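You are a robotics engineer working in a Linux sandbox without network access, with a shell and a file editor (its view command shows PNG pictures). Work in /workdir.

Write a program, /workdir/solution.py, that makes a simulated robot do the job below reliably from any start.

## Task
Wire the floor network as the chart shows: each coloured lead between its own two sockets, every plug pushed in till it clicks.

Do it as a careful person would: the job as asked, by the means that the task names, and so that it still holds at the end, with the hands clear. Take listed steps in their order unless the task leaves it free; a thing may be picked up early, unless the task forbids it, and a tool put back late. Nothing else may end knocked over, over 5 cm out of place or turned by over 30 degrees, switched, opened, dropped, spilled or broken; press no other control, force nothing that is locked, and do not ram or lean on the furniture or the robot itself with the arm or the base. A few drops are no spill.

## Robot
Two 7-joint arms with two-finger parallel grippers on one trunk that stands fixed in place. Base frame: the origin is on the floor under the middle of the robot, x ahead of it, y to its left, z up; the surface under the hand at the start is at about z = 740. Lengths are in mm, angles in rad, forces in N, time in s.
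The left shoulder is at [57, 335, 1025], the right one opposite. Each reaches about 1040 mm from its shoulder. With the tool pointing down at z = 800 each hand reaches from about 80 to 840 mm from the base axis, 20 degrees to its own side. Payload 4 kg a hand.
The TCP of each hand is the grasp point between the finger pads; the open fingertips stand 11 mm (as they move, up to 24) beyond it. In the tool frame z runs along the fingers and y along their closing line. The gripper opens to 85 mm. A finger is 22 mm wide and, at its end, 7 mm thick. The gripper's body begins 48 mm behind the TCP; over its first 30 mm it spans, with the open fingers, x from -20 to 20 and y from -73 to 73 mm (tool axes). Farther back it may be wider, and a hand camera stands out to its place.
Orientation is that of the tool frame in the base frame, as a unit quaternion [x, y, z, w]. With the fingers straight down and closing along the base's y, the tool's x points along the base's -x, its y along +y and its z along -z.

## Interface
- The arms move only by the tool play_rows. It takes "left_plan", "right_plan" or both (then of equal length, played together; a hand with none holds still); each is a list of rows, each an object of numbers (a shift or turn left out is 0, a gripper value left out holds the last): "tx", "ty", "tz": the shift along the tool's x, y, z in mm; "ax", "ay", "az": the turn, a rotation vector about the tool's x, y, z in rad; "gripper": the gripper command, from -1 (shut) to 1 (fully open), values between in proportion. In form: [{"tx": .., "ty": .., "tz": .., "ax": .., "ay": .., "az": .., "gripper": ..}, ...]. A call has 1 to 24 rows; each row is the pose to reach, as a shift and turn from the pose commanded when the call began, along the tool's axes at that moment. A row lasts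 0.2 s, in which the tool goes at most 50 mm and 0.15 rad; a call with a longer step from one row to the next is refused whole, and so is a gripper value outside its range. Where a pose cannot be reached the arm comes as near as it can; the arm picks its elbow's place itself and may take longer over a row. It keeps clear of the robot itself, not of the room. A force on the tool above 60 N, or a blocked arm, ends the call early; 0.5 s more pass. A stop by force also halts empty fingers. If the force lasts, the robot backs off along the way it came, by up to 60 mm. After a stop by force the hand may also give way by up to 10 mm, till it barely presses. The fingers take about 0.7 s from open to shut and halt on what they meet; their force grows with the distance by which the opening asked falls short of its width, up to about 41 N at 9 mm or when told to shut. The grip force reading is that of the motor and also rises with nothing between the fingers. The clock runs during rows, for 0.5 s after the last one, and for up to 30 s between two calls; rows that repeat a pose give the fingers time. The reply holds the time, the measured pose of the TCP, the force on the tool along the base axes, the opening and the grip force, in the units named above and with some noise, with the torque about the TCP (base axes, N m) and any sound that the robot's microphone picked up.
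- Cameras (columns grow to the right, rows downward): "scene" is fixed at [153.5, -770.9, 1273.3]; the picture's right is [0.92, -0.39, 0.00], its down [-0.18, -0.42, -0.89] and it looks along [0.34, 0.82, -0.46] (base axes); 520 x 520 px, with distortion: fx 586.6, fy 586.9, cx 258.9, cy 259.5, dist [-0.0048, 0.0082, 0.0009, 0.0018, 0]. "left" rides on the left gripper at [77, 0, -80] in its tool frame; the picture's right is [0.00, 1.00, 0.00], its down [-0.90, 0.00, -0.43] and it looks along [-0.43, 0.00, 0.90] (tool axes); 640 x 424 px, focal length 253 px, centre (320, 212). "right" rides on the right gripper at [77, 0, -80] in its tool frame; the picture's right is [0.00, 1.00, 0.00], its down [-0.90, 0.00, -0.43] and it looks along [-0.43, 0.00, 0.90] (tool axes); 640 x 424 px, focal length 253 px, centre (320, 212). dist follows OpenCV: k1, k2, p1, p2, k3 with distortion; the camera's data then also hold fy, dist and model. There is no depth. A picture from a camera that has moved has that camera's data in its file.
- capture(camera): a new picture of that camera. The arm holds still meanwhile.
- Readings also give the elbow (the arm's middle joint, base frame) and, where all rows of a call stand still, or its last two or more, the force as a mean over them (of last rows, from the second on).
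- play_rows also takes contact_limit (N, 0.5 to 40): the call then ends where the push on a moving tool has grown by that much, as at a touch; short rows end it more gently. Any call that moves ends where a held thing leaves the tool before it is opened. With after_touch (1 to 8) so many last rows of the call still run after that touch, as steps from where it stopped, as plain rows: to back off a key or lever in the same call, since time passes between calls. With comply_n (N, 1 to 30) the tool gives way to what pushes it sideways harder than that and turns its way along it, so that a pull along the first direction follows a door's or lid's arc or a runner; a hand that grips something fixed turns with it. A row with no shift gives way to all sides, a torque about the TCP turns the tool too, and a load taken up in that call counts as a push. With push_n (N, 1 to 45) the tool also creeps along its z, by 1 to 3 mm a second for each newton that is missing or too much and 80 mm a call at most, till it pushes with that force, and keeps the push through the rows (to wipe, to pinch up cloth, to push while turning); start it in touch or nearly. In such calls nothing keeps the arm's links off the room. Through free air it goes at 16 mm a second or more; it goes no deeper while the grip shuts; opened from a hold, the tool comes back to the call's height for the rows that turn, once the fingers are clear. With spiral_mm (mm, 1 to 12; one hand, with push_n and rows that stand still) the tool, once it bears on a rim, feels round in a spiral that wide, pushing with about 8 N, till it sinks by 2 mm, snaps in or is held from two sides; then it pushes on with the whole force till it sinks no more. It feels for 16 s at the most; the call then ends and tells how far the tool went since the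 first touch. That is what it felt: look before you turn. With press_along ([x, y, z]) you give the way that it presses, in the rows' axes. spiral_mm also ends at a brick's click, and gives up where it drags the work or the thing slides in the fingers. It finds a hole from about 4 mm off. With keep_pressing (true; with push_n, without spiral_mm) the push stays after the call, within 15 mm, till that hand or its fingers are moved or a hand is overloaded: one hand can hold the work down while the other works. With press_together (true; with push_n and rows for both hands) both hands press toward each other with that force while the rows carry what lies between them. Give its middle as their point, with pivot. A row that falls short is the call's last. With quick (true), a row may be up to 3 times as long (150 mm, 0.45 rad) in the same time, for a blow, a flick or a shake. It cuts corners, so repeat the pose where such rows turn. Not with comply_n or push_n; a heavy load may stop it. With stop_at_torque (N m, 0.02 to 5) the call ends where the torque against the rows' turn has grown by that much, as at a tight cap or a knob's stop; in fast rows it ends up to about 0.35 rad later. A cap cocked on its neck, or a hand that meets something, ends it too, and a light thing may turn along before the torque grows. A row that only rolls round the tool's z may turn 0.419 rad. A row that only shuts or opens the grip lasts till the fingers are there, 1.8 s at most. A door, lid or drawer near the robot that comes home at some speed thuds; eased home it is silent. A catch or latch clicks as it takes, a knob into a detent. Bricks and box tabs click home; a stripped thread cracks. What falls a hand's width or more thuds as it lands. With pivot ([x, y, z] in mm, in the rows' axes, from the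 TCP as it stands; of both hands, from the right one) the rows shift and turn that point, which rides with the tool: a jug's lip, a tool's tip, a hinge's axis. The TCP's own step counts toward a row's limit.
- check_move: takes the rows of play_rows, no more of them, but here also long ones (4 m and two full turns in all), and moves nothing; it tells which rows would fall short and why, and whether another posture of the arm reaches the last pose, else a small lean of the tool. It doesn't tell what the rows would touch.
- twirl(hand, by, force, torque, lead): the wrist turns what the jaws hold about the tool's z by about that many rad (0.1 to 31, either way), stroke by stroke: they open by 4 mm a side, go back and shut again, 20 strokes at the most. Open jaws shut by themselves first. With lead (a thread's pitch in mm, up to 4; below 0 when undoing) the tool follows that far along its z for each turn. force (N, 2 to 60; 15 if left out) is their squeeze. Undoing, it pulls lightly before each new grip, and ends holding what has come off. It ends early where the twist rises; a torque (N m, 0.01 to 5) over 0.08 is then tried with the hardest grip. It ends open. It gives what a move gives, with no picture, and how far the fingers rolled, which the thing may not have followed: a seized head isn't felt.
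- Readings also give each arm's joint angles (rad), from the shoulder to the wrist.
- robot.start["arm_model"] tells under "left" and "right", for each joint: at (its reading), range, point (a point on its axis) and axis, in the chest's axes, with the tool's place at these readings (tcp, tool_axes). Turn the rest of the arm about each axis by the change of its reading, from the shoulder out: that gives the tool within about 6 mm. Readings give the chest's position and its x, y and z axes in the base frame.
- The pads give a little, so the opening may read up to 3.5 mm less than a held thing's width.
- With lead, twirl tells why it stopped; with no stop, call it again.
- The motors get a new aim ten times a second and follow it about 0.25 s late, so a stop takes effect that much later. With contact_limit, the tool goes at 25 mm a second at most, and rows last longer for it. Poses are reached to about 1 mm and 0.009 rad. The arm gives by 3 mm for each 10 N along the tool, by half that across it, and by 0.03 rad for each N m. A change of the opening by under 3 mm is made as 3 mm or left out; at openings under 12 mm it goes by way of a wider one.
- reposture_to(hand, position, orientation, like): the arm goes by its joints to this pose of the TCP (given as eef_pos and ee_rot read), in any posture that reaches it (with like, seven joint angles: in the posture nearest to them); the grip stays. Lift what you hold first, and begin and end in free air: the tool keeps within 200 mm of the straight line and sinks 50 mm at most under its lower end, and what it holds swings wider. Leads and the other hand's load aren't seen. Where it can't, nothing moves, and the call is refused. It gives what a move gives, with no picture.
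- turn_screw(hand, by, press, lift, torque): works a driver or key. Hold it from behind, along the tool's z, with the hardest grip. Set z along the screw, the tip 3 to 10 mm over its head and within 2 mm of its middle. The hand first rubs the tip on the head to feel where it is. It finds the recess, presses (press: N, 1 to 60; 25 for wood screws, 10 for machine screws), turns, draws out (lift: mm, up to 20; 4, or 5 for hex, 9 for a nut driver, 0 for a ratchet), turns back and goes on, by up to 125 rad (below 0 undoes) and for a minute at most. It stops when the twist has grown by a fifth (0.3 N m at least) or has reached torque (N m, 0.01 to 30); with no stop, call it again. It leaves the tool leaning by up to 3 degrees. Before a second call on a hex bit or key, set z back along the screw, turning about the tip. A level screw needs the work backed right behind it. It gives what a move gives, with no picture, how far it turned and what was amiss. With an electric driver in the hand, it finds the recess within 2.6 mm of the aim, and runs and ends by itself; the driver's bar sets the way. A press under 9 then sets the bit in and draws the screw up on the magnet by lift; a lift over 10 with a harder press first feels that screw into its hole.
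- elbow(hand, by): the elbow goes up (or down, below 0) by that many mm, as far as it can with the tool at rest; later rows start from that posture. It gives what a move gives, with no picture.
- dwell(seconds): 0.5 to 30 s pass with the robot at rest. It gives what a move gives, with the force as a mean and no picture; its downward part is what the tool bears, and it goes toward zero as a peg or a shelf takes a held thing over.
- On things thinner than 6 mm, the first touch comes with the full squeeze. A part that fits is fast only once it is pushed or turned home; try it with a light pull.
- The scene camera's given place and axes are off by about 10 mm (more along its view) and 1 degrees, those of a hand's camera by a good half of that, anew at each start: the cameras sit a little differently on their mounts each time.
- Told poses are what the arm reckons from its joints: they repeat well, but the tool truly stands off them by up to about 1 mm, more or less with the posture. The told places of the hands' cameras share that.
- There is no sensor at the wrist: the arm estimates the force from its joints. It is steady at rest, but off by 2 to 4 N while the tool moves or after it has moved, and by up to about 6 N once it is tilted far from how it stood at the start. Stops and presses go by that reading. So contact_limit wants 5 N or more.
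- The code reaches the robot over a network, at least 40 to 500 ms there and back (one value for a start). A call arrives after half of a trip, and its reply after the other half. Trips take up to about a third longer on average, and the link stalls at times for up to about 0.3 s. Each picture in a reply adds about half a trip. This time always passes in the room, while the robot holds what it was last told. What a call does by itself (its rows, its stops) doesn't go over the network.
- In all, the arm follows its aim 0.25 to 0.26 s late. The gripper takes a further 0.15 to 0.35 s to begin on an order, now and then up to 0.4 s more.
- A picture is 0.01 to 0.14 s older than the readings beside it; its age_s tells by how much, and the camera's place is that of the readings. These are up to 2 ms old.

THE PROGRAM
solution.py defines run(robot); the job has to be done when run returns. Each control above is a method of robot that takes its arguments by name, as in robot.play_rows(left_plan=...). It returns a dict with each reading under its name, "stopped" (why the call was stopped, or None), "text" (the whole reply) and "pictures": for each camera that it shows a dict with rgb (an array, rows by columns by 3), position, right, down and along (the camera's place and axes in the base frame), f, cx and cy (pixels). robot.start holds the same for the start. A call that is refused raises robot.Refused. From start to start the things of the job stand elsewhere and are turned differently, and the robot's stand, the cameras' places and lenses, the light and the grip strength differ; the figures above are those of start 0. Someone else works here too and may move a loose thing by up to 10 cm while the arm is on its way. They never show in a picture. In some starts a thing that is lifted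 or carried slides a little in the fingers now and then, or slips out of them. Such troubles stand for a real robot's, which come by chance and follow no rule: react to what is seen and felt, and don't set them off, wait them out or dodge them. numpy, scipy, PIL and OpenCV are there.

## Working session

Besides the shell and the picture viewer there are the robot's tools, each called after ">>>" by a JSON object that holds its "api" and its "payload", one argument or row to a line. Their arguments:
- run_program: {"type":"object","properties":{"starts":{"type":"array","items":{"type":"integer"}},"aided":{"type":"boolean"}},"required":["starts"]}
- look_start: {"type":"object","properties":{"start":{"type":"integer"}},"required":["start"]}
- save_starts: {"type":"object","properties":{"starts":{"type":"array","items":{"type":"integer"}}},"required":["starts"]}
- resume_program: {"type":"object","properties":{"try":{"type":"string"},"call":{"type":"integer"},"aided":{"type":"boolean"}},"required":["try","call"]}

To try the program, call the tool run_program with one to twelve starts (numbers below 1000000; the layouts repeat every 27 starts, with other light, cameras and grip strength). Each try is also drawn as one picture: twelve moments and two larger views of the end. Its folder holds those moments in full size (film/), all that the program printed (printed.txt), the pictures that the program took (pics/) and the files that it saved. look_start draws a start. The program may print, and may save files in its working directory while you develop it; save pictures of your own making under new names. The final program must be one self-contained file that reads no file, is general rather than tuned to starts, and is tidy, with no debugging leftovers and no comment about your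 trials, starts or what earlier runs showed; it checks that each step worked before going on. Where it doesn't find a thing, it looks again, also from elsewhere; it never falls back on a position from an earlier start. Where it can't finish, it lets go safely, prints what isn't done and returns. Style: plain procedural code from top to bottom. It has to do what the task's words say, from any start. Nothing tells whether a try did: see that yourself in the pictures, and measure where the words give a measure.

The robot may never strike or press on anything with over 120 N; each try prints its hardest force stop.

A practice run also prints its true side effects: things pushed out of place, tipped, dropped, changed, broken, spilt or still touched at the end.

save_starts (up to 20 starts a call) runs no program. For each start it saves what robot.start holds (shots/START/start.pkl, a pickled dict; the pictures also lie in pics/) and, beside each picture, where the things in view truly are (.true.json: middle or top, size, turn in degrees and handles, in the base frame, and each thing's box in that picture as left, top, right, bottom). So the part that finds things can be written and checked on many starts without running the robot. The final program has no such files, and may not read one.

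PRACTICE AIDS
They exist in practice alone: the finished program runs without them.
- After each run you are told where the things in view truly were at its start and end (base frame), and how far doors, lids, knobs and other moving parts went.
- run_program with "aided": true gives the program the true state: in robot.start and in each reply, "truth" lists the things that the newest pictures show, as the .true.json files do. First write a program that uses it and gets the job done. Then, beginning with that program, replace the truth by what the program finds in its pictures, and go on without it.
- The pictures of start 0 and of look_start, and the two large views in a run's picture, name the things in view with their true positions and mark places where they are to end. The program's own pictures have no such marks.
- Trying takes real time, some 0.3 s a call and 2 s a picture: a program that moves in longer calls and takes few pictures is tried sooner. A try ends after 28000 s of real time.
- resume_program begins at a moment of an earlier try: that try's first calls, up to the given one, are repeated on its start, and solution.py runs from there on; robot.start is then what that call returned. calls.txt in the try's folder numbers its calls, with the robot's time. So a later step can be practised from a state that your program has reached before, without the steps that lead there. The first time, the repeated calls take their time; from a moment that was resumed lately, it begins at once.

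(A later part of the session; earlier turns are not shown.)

```bash
cd /workdir && wc -l src/*.py && cat src/a_head.py && cat src/g_work.py
```

```text
   67 src/a_head.py
  161 src/b_vision.py
  275 src/c_plugs.py
  137 src/d_motion.py
  153 src/e_plan.py
   84 src/f_push.py
  311 src/g_work.py
   39 src/z_dev.py
 1227 total
"""Wire the floor network: plug each coloured lead into the two sockets that the chart names.

Lengths are in mm, angles in rad, forces in N, all in the robot's base frame unless said otherwise.
"""
import itertools
import re

import cv2
import numpy as np
from scipy.ndimage import map_coordinates
from scipy.optimize import least_squares
from scipy.spatial.transform import Rotation as Rot

UP = np.array([0.0, 0.0, 1.0])
SIDE = {'left': 1, 'right': -1}

# The sockets lie in one row; this is each one's place along it, growing to the right.
SOCKETS = {**{f'ROOM {201 + i}': -278.0 + 32 * i for i in range(6)},
           **{f'HUB {name}': -32.0 + 32 * i for i, name in enumerate(['1', '2', '3', '4', '5', 'UP'])},
           'MODEM LAN': 238.0, 'MODEM LINE': 270.0}
SOCKET_HEIGHT = 42.0
CHART = {'yellow': ('HUB UP', 'MODEM LAN'), 'white': ('ROOM 206', 'HUB 2'), 'blue': ('ROOM 205', 'HUB 4'),
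         'green': ('ROOM 203', 'HUB 1'), 'red': ('ROOM 202', 'HUB 3')}

# A plug is placed by the middle of its coloured boot.
BOOT_WIDTH = 14.0
AXIS_HEIGHT = 6.5
NOSE_TIP = 27.0

FINGER_TIP = 23.5
GRASP_OPENING = 23.0
CARRY_HEIGHT = 82.0
STAND_OFF = 16.0
ARM_STIFFNESS = 6.0


def heading(yaw):
    return np.array([np.cos(yaw), np.sin(yaw), 0.0])


def wrap(angle):
    return (angle + np.pi) % (2 * np.pi) - np.pi


def tool_rot(yaw, pitch=0.0, roll=0.0):
    """Fingers down and leaning forward by pitch, the camera behind them, the whole rolled about the heading."""
    return Rot.from_euler('ZXY', [yaw, roll, -pitch]).as_matrix() * [-1, 1, -1]


def socket_place(board, along):
    """The board is (x, y, z, yaw): the origin of the socket row and the heading into the sockets."""
    return board[:3] + np.multiply.outer(along, heading(board[3] - np.pi / 2))


def board_place(board, along, before, height):
    return socket_place(board, along) - before * heading(board[3]) + (height - SOCKET_HEIGHT) * UP


def table_height(board):
    return board[2] - SOCKET_HEIGHT


def on_board(board, points):
    """Points as (along the row, in front of the sockets, above the table)."""
    axes = np.c_[heading(board[3] - np.pi / 2), -heading(board[3]), UP]
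    return (points - board[:3]) @ axes + SOCKET_HEIGHT * UP



# ---------------------------------------------------------------- finding the sockets and the plugs

# Poses of the left hand, mirrored for the right one: x, y, z, yaw, pitch, roll.
SURVEY = [(450, 220, 890, -0.5, 0.3, 0.0), (450, 220, 880, 0.1, 0.5, 0.0), (470, 200, 880, 0.5, 0.0, 0.3),
          (480, 230, 890, 1.4, 0.1, 0.0), (440, 230, 990, 0.2, 0.1, 0.0)]
# Poses round the middle of a scan: along the row, before it, height, pitch.
SCAN = [(-70, 165, 195, 0.05), (70, 165, 195, 0.05), (0, 70, 210, -0.1)]


def move_both(job, goals):
    steps = {hand: in_steps([pose_of(job, hand), goal], 45.0, 0.13) for hand, goal in goals.items()}
    count = max(map(len, steps.values())) + 1
    plans = {hand + '_plan': as_rows(pose_of(job, hand), (path + path[-1:] * count)[:count])
             for hand, path in steps.items()}
    note_reply(job, job['robot'].play_rows(**plans))


def survey(job, shift):
    """Look over the table with both hands, to learn how their cameras sit and where the sockets are. True if sure."""
    pictures = {hand: [] for hand in SIDE}
    job['tag'] = 'survey'  #DEV
    for x, y, z, yaw, pitch, roll in SURVEY:
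        move_both(job, {hand: (np.array([x, side * y, z]) + shift, tool_rot(side * yaw, pitch, side * roll))
                        for hand, side in SIDE.items()})
        for hand in SIDE:
            pictures[hand].append(job['robot'].capture(camera=hand)['pictures'][hand])
            keep(job, hand, dict(pictures={hand: pictures[hand][-1]}))  #DEV
    views, tops = {}, []
    for hand, side in SIDE.items():
        job['mount'][hand], top, misfit = calibrate(pictures[hand], np.array([500, 200 * side]) + shift[:2])
        note(job, 'calibrated', hand, job['mount'][hand], top, misfit)  #DEV
        if misfit > 0.6:
            return False
        tops.append(top)
        views[hand] = [make_view(picture, job['mount'][hand]) for picture in pictures[hand]]
    every = views['left'] + views['right']
    board, count = fine_board(every, rough_board(every, np.mean(tops)), 10.0)
    job['board'] = {hand: fine_board(views[hand], board, 1.0)[0] for hand in SIDE}
    job['top'] = np.mean(tops)  #DEV
    note(job, 'board', board, count, tops, job['board']['left'], job['board']['right'])  #DEV
    return count >= 15


def scan_views(job, middle):
    """Three views of the table round a place along the row, and the board as that hand reckons it; or None."""
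    ways = []
    for hand, board in job['board'].items():
        poses = [(board_place(board, middle + along, before, height), tool_rot(board[3], pitch))
                 for along, before, height, pitch in SCAN]
        ways += [{**way, 'poses': poses} for way in postures(job, hand, poses)]
    for way in sorted(ways, key=lambda way: way['cost'])[:3]:
        if travel(job, way, way['poses'][0]):
            views = [look(job, way['hand'])]
            for pose in way['poses'][1:]:
                move(job, way['hand'], [pose])
                views.append(look(job, way['hand']))
            return views, job['board'][way['hand']]
    return None


def locate(job, colour, side, expected):
    """Find a lead's loose plug, the one on the given side if both are loose. Gives the scan and the plug, or None."""
    both_loose = not any(name in job['seated'] for name in CHART[colour])
    second_best = None
    for middle in sorted((-400, -230, 30, 300, 430), key=lambda middle: abs(middle - expected)):
        job['tag'] = ('scan', colour, middle)  #DEV
        seen = scan_views(job, middle)
        if seen is None:
            continue
        scan = map_leads(*seen, middle, colour)
        plugs = find_plugs(scan, job['seated'])
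        scan_note(job, scan, plugs)  #DEV
        outward = heading(scan['board'][3] + side * np.pi / 2)
        for plug in plugs:
            if plug['score'] > 0.7 and not (both_loose and heading(plug['yaw']) @ outward < -0.3):
                return scan, plug
            if second_best is None or plug['score'] > second_best[1]['score']:
                second_best = scan, plug
    return second_best


# ---------------------------------------------------------------- handling a lead

def slide_clear(job, scan, plug, route):
    """Press a fingertip on the cable behind a plug and slide it to where the plug can be taken."""
    plan = plan_slide(job, scan, plug, route)
    note(job, 'SLIDE', plan and (on_board(scan['board'], plan[1][0]).round().tolist(), on_board(scan['board'], plan[2][0]).round().tolist()))  #DEV
    if plan is None:
        return False
    way, (p, R), goal = plan
    hand = way['hand']
    if not travel(job, way, (p + 110 * UP, R)):
        return False
    set_jaws(job, hand, 0.0)
    move(job, hand, [(p + 50 * UP, R)])
    move(job, hand, [(p - 4 * UP, R)], shift=4, contact_limit=6)
    height = pose_of(job, hand)[0][2] - p[2]
    note(job, 'touched at', height)  #DEV
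    if height < 12:
        play(job, hand, [{}] * 3, push_n=4)
        start = pose_of(job, hand)
        steps = in_steps([start, (start[0] + goal[0] - p, start[1])], 6.0, 0.13)
        play(job, hand, as_rows(start, steps + steps[-1:]), push_n=4)
    rise(job, hand)
    return height < 12


def pick_up(job, plug, plan, route):
    """Look at the plug from close by and shut the fingers on its boot. Gives the grip, or why there is none."""
    hand, board = plan['hand'], job['board'][plan['hand']]
    side, hover = look_poses(job, hand, grasp_pose(plug, plan['pitch']))
    if not travel(job, plan, side):
        return 'awkward'
    set_jaws(job, hand, GRASP_OPENING)
    job['tag'] = ('side', plug['colour'], plan)  #DEV
    views = [look(job, hand)]
    move(job, hand, [hover])
    job['tag'] = ('hover', plug['colour'], plan)  #DEV
    views.append(look(job, hand))
    plug = settle_plug(views, board, plug)
    plug_note(job, 'close', plug)  #DEV
    if plug['fit'] < 0.68:
        return 'gone'
    p, R = grasp = grasp_pose(plug, plan['pitch'])
    grip = dict(hand=hand, pitch=plan['pitch'], held=held_tip(plug, grasp))
    if clearance(job, hand, grasp, GRASP_OPENING) < 0 or not in_reach(job, hand, [grasp] + carry_poses(job, grasp, grip, route)):
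        return 'awkward'
    move(job, hand, [(p - 25 * R[:, 2], R)])
    move(job, hand, [grasp], shift=5, contact_limit=8)
    grip.update(taken=pose_of(job, hand), held=held_tip(plug, pose_of(job, hand)))
    note(job, 'short by', np.linalg.norm(grip['taken'][0] - p))  #DEV
    if np.linalg.norm(grip['taken'][0] - p) < 6.5 and 13.6 < set_jaws(job, hand, 0.0) < 15.5:
        hand_note(job, 'grasped', grip, plug['colour'])  #DEV
        return grip
    note(job, 'BAD GRASP', job['now'][hand + '_width'])  #DEV
    job['tag'] = ('bad', plug['colour'], plan); look(job, hand)  #DEV
    let_go(job, hand)
    return 'awkward'


def take_plug(job, colour, side, expected, route):
    """Find a plug, free it if it lies badly and grip it for a route. Gives the grip, or None."""
    outcome = 'gone'
    for attempt in range(7):
        found = locate(job, colour, side, expected)
        if found is None:
            return None
        scan, plug = found
        expected = on_board(scan['board'], plug['at'])[0]
        plans = plan_grasp(job, plug, route)
        crowded = crowding(scan, 'high', plug['at'], plug['yaw']) > 25
        note(job, '===', colour, side, on_board(scan['board'], plug['at']).round(), 'crowd', crowding(scan, 'high', plug['at'], plug['yaw']), crowding(scan, 'flat', plug['at'], plug['yaw']), plans[:1] and {k: round(float(v), 2) if isinstance(v, float) else v for k, v in plans[0].items()})  #DEV
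        if not plans or outcome == 'awkward' or (crowded and attempt < 2) or attempt == 4:
            if slide_clear(job, scan, plug, route):
                outcome = 'slid'
                continue
        if plans:
            outcome = pick_up(job, plug, plans[0], route)
            if isinstance(outcome, dict):
                return outcome
            note(job, 'OUTCOME', outcome)  #DEV
    return None


def lay_down(job, hand, poses):
    """Carry the held plug through the poses, easing it onto the table at the last, and let go."""
    p, R = poses[-1]
    if move(job, hand, poses[:-1] + [(p + 15 * UP, R)], shift=25):
        move(job, hand, [(p + UP, R)], shift=4, contact_limit=8)
    let_go(job, hand)


def draw_out(job, colour):
    """Pull a lead out to the right from under the others, and leave it bent so that its far plug stays clear of them."""
    route = [(620, 170, 60, -np.pi / 2), (700, 170, 60, -np.pi / 2), (570, 20, 60, 0.0), (570, 20, AXIS_HEIGHT, 0.0)]
    for _ in range(3):
        grip = take_plug(job, colour, -1, 300, route)
        if grip is None:
            return
        hand, poses = grip['hand'], carry_poses(job, grip['taken'], grip, route)
        if move(job, hand, poses[:2], shift=25) and move(job, hand, poses[2:4], shift=20, contact_limit=12):
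            lay_down(job, hand, poses[4:])
            return
        note(job, 'DRAW FAILED')  #DEV
        p, R = pose_of(job, hand)
        lay_down(job, hand, [(np.r_[p[:2], grip['taken'][0][2]], R)])


def plug_in(job, colour, name, side, expected):
    """Take one of a lead's plugs to a socket and push it home. True once it has clicked."""
    for _ in range(4):
        grip = take_plug(job, colour, side, expected, socket_route(name))
        if grip is None:
            return False
        hand, poses = grip['hand'], carry_poses(job, grip['taken'], grip, socket_route(name))
        arrived = move(job, hand, poses, shift=25) and is_holding(job, hand)
        job['tag'] = ('standoff', colour, name, grip); look(job, hand); hand_note(job, 'standoff', grip, colour)  #DEV
        job['shaken'] |= 'pop' in job['heard']
        job['heard'].clear()
        if arrived and push_home(job, grip, name):
            job['heard'].clear()
            job['seated'].append(name)
            let_go(job, hand)
            return True
        note(job, 'NOT HOME', arrived)  #DEV
        job['tag'] = ('nosnap', colour, name, grip); look(job, hand)  #DEV
        if arrived:
            draw_back(job, hand, 30)
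        if is_holding(job, hand):
            lay_down(job, hand, poses[2 if arrived else 1::-1] + [grip['taken']])
        else:
            let_go(job, hand)
        expected = on_board(job['board'][hand], pose_of(job, hand)[0])[0]
    return False


def press_again(job, name):
    """Grip a plug where it should sit in its socket and push it home once more. False if none is there."""
    ways = []
    for hand, board in job['board'].items():
        plug = dict(at=board_place(board, SOCKETS[name], 16, SOCKET_HEIGHT), yaw=board[3], tilt=0.0, roll=0.0)
        grasp = grasp_pose(plug, 0.35)
        ways += [{**way, 'grasp': grasp, 'held': held_tip(plug, grasp)} for way in postures(job, hand, [grasp])]
    way = min(ways, key=lambda way: way['cost'])
    hand, (p, R) = way['hand'], way['grasp']
    if not travel(job, way, (p - 100 * R[:, 2], R)):
        return True
    set_jaws(job, hand, GRASP_OPENING)
    move(job, hand, [(p - 40 * R[:, 2], R)])
    blocked = not move(job, hand, [(p, R)], shift=5, contact_limit=8)
    there = blocked or set_jaws(job, hand, 0.0) > 10
    if there and not blocked:
        press(job, way, 35)
        press(job, way, 3)
    note(job, 'PRESSED AGAIN', name, blocked, there)  #DEV
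    let_go(job, hand)
    return there


def check_seats(job):
    """Strike from the seated plugs those that have come out; any that may have been loosened is pressed again."""
    doubtful = list(job['seated']) if job['shaken'] or 'pop' in job['heard'] else []
    job['tag'] = ('check',)  #DEV
    seen = scan_views(job, 0)
    if seen is not None and not doubtful:
        views, board = seen
        for colour, names in CHART.items():
            for name in set(names) & set(job['seated']):
                shown = lead_at_socket(views, board, colour, name)
                note(job, 'seat', name, shown)  #DEV
                if shown < 0.3:
                    doubtful.append(name)
    for name in doubtful:
        if not press_again(job, name):
            job['seated'].remove(name)
    job['shaken'] = False
    job['heard'].clear()


# ---------------------------------------------------------------- the job

def wire_all(job):
    """Plug in all that is still loose, in an order in which no finished lead covers a plug that is yet to be taken.

    First come the left ends from the middle outward, then their right ends, and the lead at the far right last.
    """
    leads = {colour: sorted(names, key=SOCKETS.get) for colour, names in CHART.items()}
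    last = max(leads, key=lambda colour: SOCKETS[leads[colour][0]])
    others = [colour for colour in leads if colour != last]
    steps = [(colour, 0, -230) for colour in sorted(others, key=lambda colour: -SOCKETS[leads[colour][0]])]
    steps += [(colour, 1, 300) for colour in sorted(others, key=lambda colour: SOCKETS[leads[colour][1]])]
    for colour, end, expected in steps + [(last, 0, 300), (last, 1, 430)]:
        if leads[colour][end] in job['seated']:
            continue
        if (colour, end) == (last, 0) and leads[colour][1] not in job['seated']:
            draw_out(job, colour)
        plug_in(job, colour, leads[colour][end], 1 - 2 * end, expected)


def get_ready(job):
    """Shut the fingers, bring both arms into a known posture and survey the table. True if the sockets were found."""
    shut = [dict(gripper=-1.0)] * 3
    note_reply(job, job['robot'].play_rows(left_plan=shut, right_plan=shut))
    for hand in sorted(SIDE, key=lambda hand: SIDE[hand] * pose_of(job, hand)[0][1]):
        reposture(job, hand, (np.array([420.0, 260.0 * SIDE[hand], 1020.0]), tool_rot(0.2 * SIDE[hand], 0.1)), 0.5, False)
    found = any(survey(job, np.array(shift)) for shift in ((0.0, 0, 0), (40, 30, 10), (-10, -40, 20)))
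    park(job, 'right')
    return found


def run(robot):
    job = dict(robot=robot, now=robot.start, arm={hand: arm_geometry(robot.start, hand) for hand in SIDE},
               hand='left', mount={}, board={}, seated=[], heard=[], shaken=False)
    wanted = [name for names in CHART.values() for name in names]
    try:
        if get_ready(job):
            for _ in range(3):
                wire_all(job)
                check_seats(job)
                if len(job['seated']) == len(wanted):
                    break
        else:
            print('The sockets were not found.')
    except robot.Refused as refusal:
        print('The robot refused a move:', refusal)
        let_go(job, job['hand'])
    park(job, job['hand'])
    missing = [name for name in wanted if name not in job['seated']]
    print('Not plugged in: ' + ', '.join(missing) if missing else 'All plugs have clicked home.')
```

```bash
cd /workdir && cat src/d_motion.py src/e_plan.py
```

```text
# ---------------------------------------------------------------- the arms

def arm_geometry(start, hand):
    model = start['arm_model'][hand]
    point = np.array(model['point'])
    joints = [point[1], point[3], point[5], np.array(model['tcp'])]
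    return dict(side=SIDE[hand], shoulder=np.array([*point[0][:2], point[1][2]]) + start['chest position'],
                links=np.linalg.norm(np.diff(joints, axis=0), axis=1), limit=np.array(model['range'])[:, 1])


def joint_angles(arm, poses, swivel, flipped):
    """The joints for each pose, with the elbow swung outward by swivel and the wrist bent one way or the other."""
    place, axes = np.array([p for p, _ in poses], float), np.array([R for _, R in poses])
    upper, fore, tool = arm['links']
    reach = place - tool * axes[:, :, 2] - arm['shoulder']
    span = np.linalg.norm(reach, axis=1, keepdims=True)
    ahead = reach / span
    bend = np.arccos(np.clip((span[:, 0] ** 2 - upper ** 2 - fore ** 2) / (2 * upper * fore), -1, 1))
    lift = np.arccos(np.clip((upper ** 2 + span ** 2 - fore ** 2) / (2 * upper * span), -1, 1))
    above = UP - ahead[:, 2:] * ahead
    above /= np.linalg.norm(above, axis=1, keepdims=True)
    side = arm['side']
    outward = np.cos(swivel) * above + np.sin(swivel) * side * np.cross(above, ahead)
    along, hinge = np.cos(lift) * ahead + np.sin(lift) * outward, np.cross(outward, ahead)
    shoulder = Rot.from_matrix(np.stack([np.cross(hinge, along), hinge, along], -1))
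    forearm = shoulder * Rot.from_rotvec(np.outer(bend, [0, 1, 0]))
    wrist = (forearm.inv() * Rot.from_matrix(axes * [-1, -1, 1])).as_euler('ZYZ')
    if flipped:
        wrist = wrist * [1, -1, 1] + [np.pi, 0, np.pi]
    return wrap(np.c_[shoulder.as_euler('ZYZ'), bend, wrist] * [-side, 1, side, 1, side, 1, side])


def joint_room(arm, path):
    """How far a path of joint angles stays from the joints' ends and from a straight elbow or wrist."""
    path = np.unwrap(path, axis=0)
    return min((arm['limit'] - np.abs(path)).min(), path[:, 3].min() - 0.15, np.abs(path[:, 5]).min() - 0.1)


def pose_of(job, hand):
    now = job['now']
    return np.array(now[hand + '_eef_pos'], float), Rot.from_quat(now[hand + '_ee_rot']).as_matrix()


def in_steps(poses, shift, turn):
    """The poses after the first, with more between them so that no step is longer than shift and turn."""
    steps = []
    for (p, R), (goal, goal_rot) in zip(poses, poses[1:]):
        rotation = Rot.from_matrix(R.T @ goal_rot).as_rotvec()
        count = int(max(np.linalg.norm(goal - p) / shift, np.linalg.norm(rotation) / turn)) + 1
        for part in np.arange(1, count + 1) / count:
            steps.append((p + part * (goal - p), R @ Rot.from_rotvec(part * rotation).as_matrix()))
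    return steps


def as_rows(start, poses):
    p, R = start
    moves = [np.r_[R.T @ (goal - p), Rot.from_matrix(R.T @ goal_rot).as_rotvec()] for goal, goal_rot in poses]
    return [dict(zip(('tx', 'ty', 'tz', 'ax', 'ay', 'az'), map(float, row))) for row in moves]


def note_reply(job, reply):
    """Keep a reply's readings and add its sounds to those heard so far."""
    job['now'] = reply
    job['heard'] += re.findall('snap|pop', str(reply.get('heard')))
    return reply


def play(job, hand, rows, **options):
    note_reply(job, job['robot'].play_rows(**{hand + '_plan': rows}, **options))
    log(job, 'play', hand, len(rows), options)  #DEV
    return job['now']


def move(job, hand, poses, shift=45.0, **options):
    """Go through the poses on straight lines; True if the hand arrived."""
    steps = in_steps([pose_of(job, hand)] + poses, shift, 0.13)
    for first in range(0, len(steps), 23):
        part = steps[first:first + 23]
        rows = as_rows(pose_of(job, hand), part)
        if play(job, hand, rows + rows[-1:], **options)['stopped']:
            return False
        lag = np.linalg.norm(pose_of(job, hand)[0] - part[-1][0])
        if 2.5 < lag < 30:
            rows = as_rows(pose_of(job, hand), in_steps([pose_of(job, hand), part[-1]], shift, 0.13)[:23])
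            play(job, hand, rows + rows[-1:], **options)
        if np.linalg.norm(pose_of(job, hand)[0] - part[-1][0]) > 4:
            return False
    return True


def in_reach(job, hand, poses):
    start = pose_of(job, hand)
    reply = job['robot'].check_move(**{hand + '_plan': as_rows(start, poses)})
    if 'fall short' in reply['text']: note(job, 'check', reply['text'])  #DEV
    return 'fall short' not in reply['text']


def set_jaws(job, hand, opening):
    """Open or shut the fingers and give the width that they reached."""
    return play(job, hand, [dict(gripper=2 * opening / 85 - 1)] * 3)[hand + '_width']


def reposture(job, hand, pose, swivel, flipped):
    like = joint_angles(job['arm'][hand], [pose], swivel, flipped)[0]
    try:
        note_reply(job, job['robot'].reposture_to(hand=hand, position=pose[0].tolist(), like=like.tolist(),
                                                  orientation=Rot.from_matrix(pose[1]).as_quat().tolist()))
    except job['robot'].Refused:
        note(job, 'reposture refused', hand, pose[0], like)  #DEV
        return False
    log(job, 'reposture', hand, swivel, flipped)  #DEV
    return not job['now']['stopped']


def look(job, hand):
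    reply = job['robot'].capture(camera=hand)
    keep(job, hand, reply)  #DEV
    return add_colours(make_view(reply['pictures'][hand], job['mount'][hand]), job['board'][hand])


def station(hand, yaw=0.0):
    """A pose in free air, well before the board, at which the arm may change its posture."""
    return np.array([410.0, 250.0 * SIDE[hand], 950.0]), tool_rot(yaw, 0.3)


def rise(job, hand):
    """Straight up out of the reach of the boxes and leads."""
    p, R = pose_of(job, hand)
    return p[2] > 890 or move(job, hand, [(np.array([p[0], p[1], 900.0]), R)])


def park(job, hand):
    """Take a hand out of the other's way, keeping its posture."""
    rise(job, hand)
    p, R = pose_of(job, hand)
    move(job, hand, [(np.array([430.0, 590.0 * SIDE[hand], 990.0]), R)])

# ---------------------------------------------------------------- planning a grasp

def hand_outline(opening):
    """Points on the gripper, its camera and the wrist, in the tool's frame."""
    back = np.r_[0:110:6, 110:340:15]
    knots = [0, 38, 48, 70, 90, 110, 150, 340]
    wide = np.interp(back, knots, [opening / 2 + 7, opening / 2 + 13, opening / 2 + 33, 56 + opening / 4, 68, 68, 48, 48])
    deep = np.interp(back, knots, [11, 11, 18, 20, 20, 40, 48, 48])
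    body = [np.c_[x * deep, y * wide, FINGER_TIP - back] for x in (-1, 1) for y in (-1, 0, 1)]
    camera = list(itertools.product((58, 98), (-23, 23), (-70, -105)))
    return np.vstack(body + [camera])


def clearance(job, hand, pose, opening):
    """How far the hand stays from the boxes, their plank, the things behind them and the seated plugs."""
    p, R = pose
    points = on_board(job['board'][hand], p + hand_outline(opening) @ R.T)
    blocks = [((-312, -80, -99), (302, 0, 68)), ((-332, -90, -99), (330, 3, 18)), ((-700, -500, -99), (700, -95, 280))]
    blocks += [((SOCKETS[name] - 7, 0, 35), (SOCKETS[name] + 7, 50, 49)) for name in job['seated']]
    return min(np.maximum(low - points, points - high).max(1).min() for low, high in np.array(blocks))


def grasp_pose(plug, pitch):
    """The fingers astride the boot, their lowest corner just above its underside."""
    lean = pitch + plug['tilt']
    R = tool_rot(plug['yaw'], lean)
    tips = plug['at'] + (1.5 + 11 * abs(np.sin(lean)) - AXIS_HEIGHT) * UP
    return tips - FINGER_TIP * R[:, 2], R


def held_tip(plug, pose):
    """The plug's tip in the tool's frame, once the fingers have shut on it in this pose."""
    p, R = pose
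    return R.T @ (plug['at'] + NOSE_TIP * plug_axes(plug)[:, 0] - p) * [1, 0, 1]


def look_poses(job, hand, grasp):
    """Two poses from which the camera sees the plug: one to the side and higher, one on the way down to it."""
    p, R = grasp
    hover = p - 75 * R[:, 2]
    aside = R[:, 1] * -np.sign(R[:, 1] @ heading(job['board'][hand][3]) + 1e-6)
    return (hover + 70 * aside + 45 * UP, R), (hover, R)


def holding(grip, tip, yaw):
    """The pose that puts the held plug level, with its tip at a place and with this heading."""
    R = tool_rot(yaw, grip['pitch'])
    return tip - R @ grip['held'], R


def socket_route(name):
    """A route lists where a plug's tip is carried: along the row, before it, height, and heading against the board."""
    return [(SOCKETS[name], STAND_OFF, CARRY_HEIGHT, 0.0), (SOCKETS[name], STAND_OFF, SOCKET_HEIGHT, 0.0)]


def carry_poses(job, grasp, grip, route):
    """From the grasp back along the fingers, up to the height of the route, and along it."""
    board = job['board'][grip['hand']]
    onward = [holding(grip, board_place(board, *place), board[3] + turn) for *place, turn in route]
    p, R = grasp
    clear = p - 30 * R[:, 2]
    return [(clear, R), (np.r_[clear[:2], max(clear[2], onward[0][0][2])], R)] + onward


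def is_flipped(job, hand):
    return job['now'][hand + '_joint angles'][5] < 0


def postures(job, hand, poses):
    """The ways to bend an arm that take it through the poses, each with a cost."""
    poses = in_steps([station(hand), *poses], 80.0, 0.3)
    crossing = max(0.0, *(-SIDE[hand] * p[1] for p, _ in poses))
    ways = []
    for flipped, swivel in itertools.product((False, True), np.arange(-0.1, 1.2, 0.2)):
        room = joint_room(job['arm'][hand], joint_angles(job['arm'][hand], poses, swivel, flipped))
        cost = (4 * max(0.0, 0.4 - room) + 0.3 * abs(swivel - 0.5) + crossing / 400
                + 0.25 * (hand != job['hand']) + 0.15 * (flipped != is_flipped(job, hand)))
        if room > 0.05:
            ways.append(dict(hand=hand, swivel=swivel, flipped=flipped, cost=cost))
    return ways


def plan_grasp(job, plug, route):
    """The ways to take the plug along a route, best first: which hand, how it leans and how its arm is bent."""
    plans = []
    for hand, pitch in itertools.product(SIDE, (0.15, 0.25, 0.35, 0.5, 0.65)):
        grasp = grasp_pose(plug, pitch)
        if clearance(job, hand, grasp, GRASP_OPENING) < 3:
            continue
        carry = carry_poses(job, grasp, dict(hand=hand, pitch=pitch, held=held_tip(plug, grasp)), route)
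        beyond = (carry[-1][0] + 40 * np.cross(carry[-1][1][:, 1], UP), carry[-1][1])
        for way in postures(job, hand, [*look_poses(job, hand, grasp), grasp, *carry, beyond]):
            plans.append({**way, 'pitch': pitch, 'cost': way['cost'] + 2 * abs(pitch - 0.3)})
    return sorted(plans, key=lambda plan: plan['cost'])


def plan_slide(job, scan, plug, route):
    """How to slide a plug to where it can be taken: the arm's way, the poses on its cable before and after; or None."""
    board = scan['board']
    cable, shown = trace_cable(scan, plug['at'], plug['yaw'])
    fixed = [socket_place(board, SOCKETS[name]) for name in CHART[plug['colour']] if name in job['seated']]
    spots = []
    for i, offset in itertools.product(range(4, len(cable), 2), (-7, 0, 7)):
        spot = np.r_[cable[i, :2], table_height(board) + 5] - offset * heading(board[3])
        under = patch(spot, board[3], np.arange(-14, 15, 2), np.arange(-10, 11, 2))
        covered = 4 * read_map(scan, scan['flat'] + 3 * scan['high'], under).sum()
        if shown[i] > 0.4:
            spots.append((covered / 100 + i / 20 + abs(offset) / 50, spot))
    shifts = []
    for length, turn in itertools.product((35, 60, 90, 125), np.arange(12) * np.pi / 6):
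        shift = length * heading(plug['yaw'] + turn)
        along, before, _ = on_board(board, plug['at'] + shift)
        taut = any(np.linalg.norm(plug['at'] + shift - end) > max(420, np.linalg.norm(plug['at'] - end)) for end in fixed)
        if -530 < along < 570 and 30 < before < 265 and not taut:
            crowd = [crowding(scan, 'high', plug['at'] + part * shift, plug['yaw']) / 40
                     + crowding(scan, 'flat', plug['at'] + part * shift, plug['yaw']) / 200 for part in (0.4, 0.7, 1, 1.15)]
            shifts.append((np.dot(crowd, [0.2, 0.4, 1, 0.4]) + length / 100 + 0.5 * (np.cos(turn) > 0.6), shift))
    R = tool_rot(board[3])
    for _, shift in sorted(shifts, key=lambda option: option[0]):
        lying = {**plug, 'at': np.r_[plug['at'][:2], table_height(board) + AXIS_HEIGHT], 'tilt': 0.0}
        if not all(plan_grasp(job, {**lying, 'at': lying['at'] + part * shift}, route) for part in (0.75, 1.0)):
            continue
        for _, spot in sorted(spots, key=lambda option: option[0]):
            poses = [(spot + part * shift + FINGER_TIP * UP, R) for part in (0.0, 0.5, 1.0)]
            ways = [way for hand in SIDE if min(clearance(job, hand, pose, 0.0) for pose in poses) > 2
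                    for way in postures(job, hand, poses)]
            if ways:
                return min(ways, key=lambda way: way['cost']), poses[0], poses[-1]
    return None


def travel(job, way, pose):
    """Bring a hand to a pose with its arm bent the given way, and with the other hand out of its way."""
    hand, swivel, flipped = way['hand'], way['swivel'], way['flipped']
    wanted = joint_angles(job['arm'][hand], [pose], swivel, flipped)[0]
    if job['hand'] != hand:
        park(job, job['hand'])
        job['hand'] = hand
    for direct in (True, False):
        rise(job, hand)
        if direct and (is_flipped(job, hand) != flipped or not in_reach(job, hand, [pose])):
            continue
        if not direct:
            move(job, hand, [(station(hand)[0], pose_of(job, hand)[1])])
            if not reposture(job, hand, station(hand), swivel, flipped):
                return False
        if move(job, hand, [pose]):
            off = np.abs(wanted - job['now'][hand + '_joint angles']).max()
            note(job, 'posture off', round(off, 2))  #DEV
            if off < 0.35 or (off < 1.2 and reposture(job, hand, pose, swivel, flipped)):
                return True
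    return False
```

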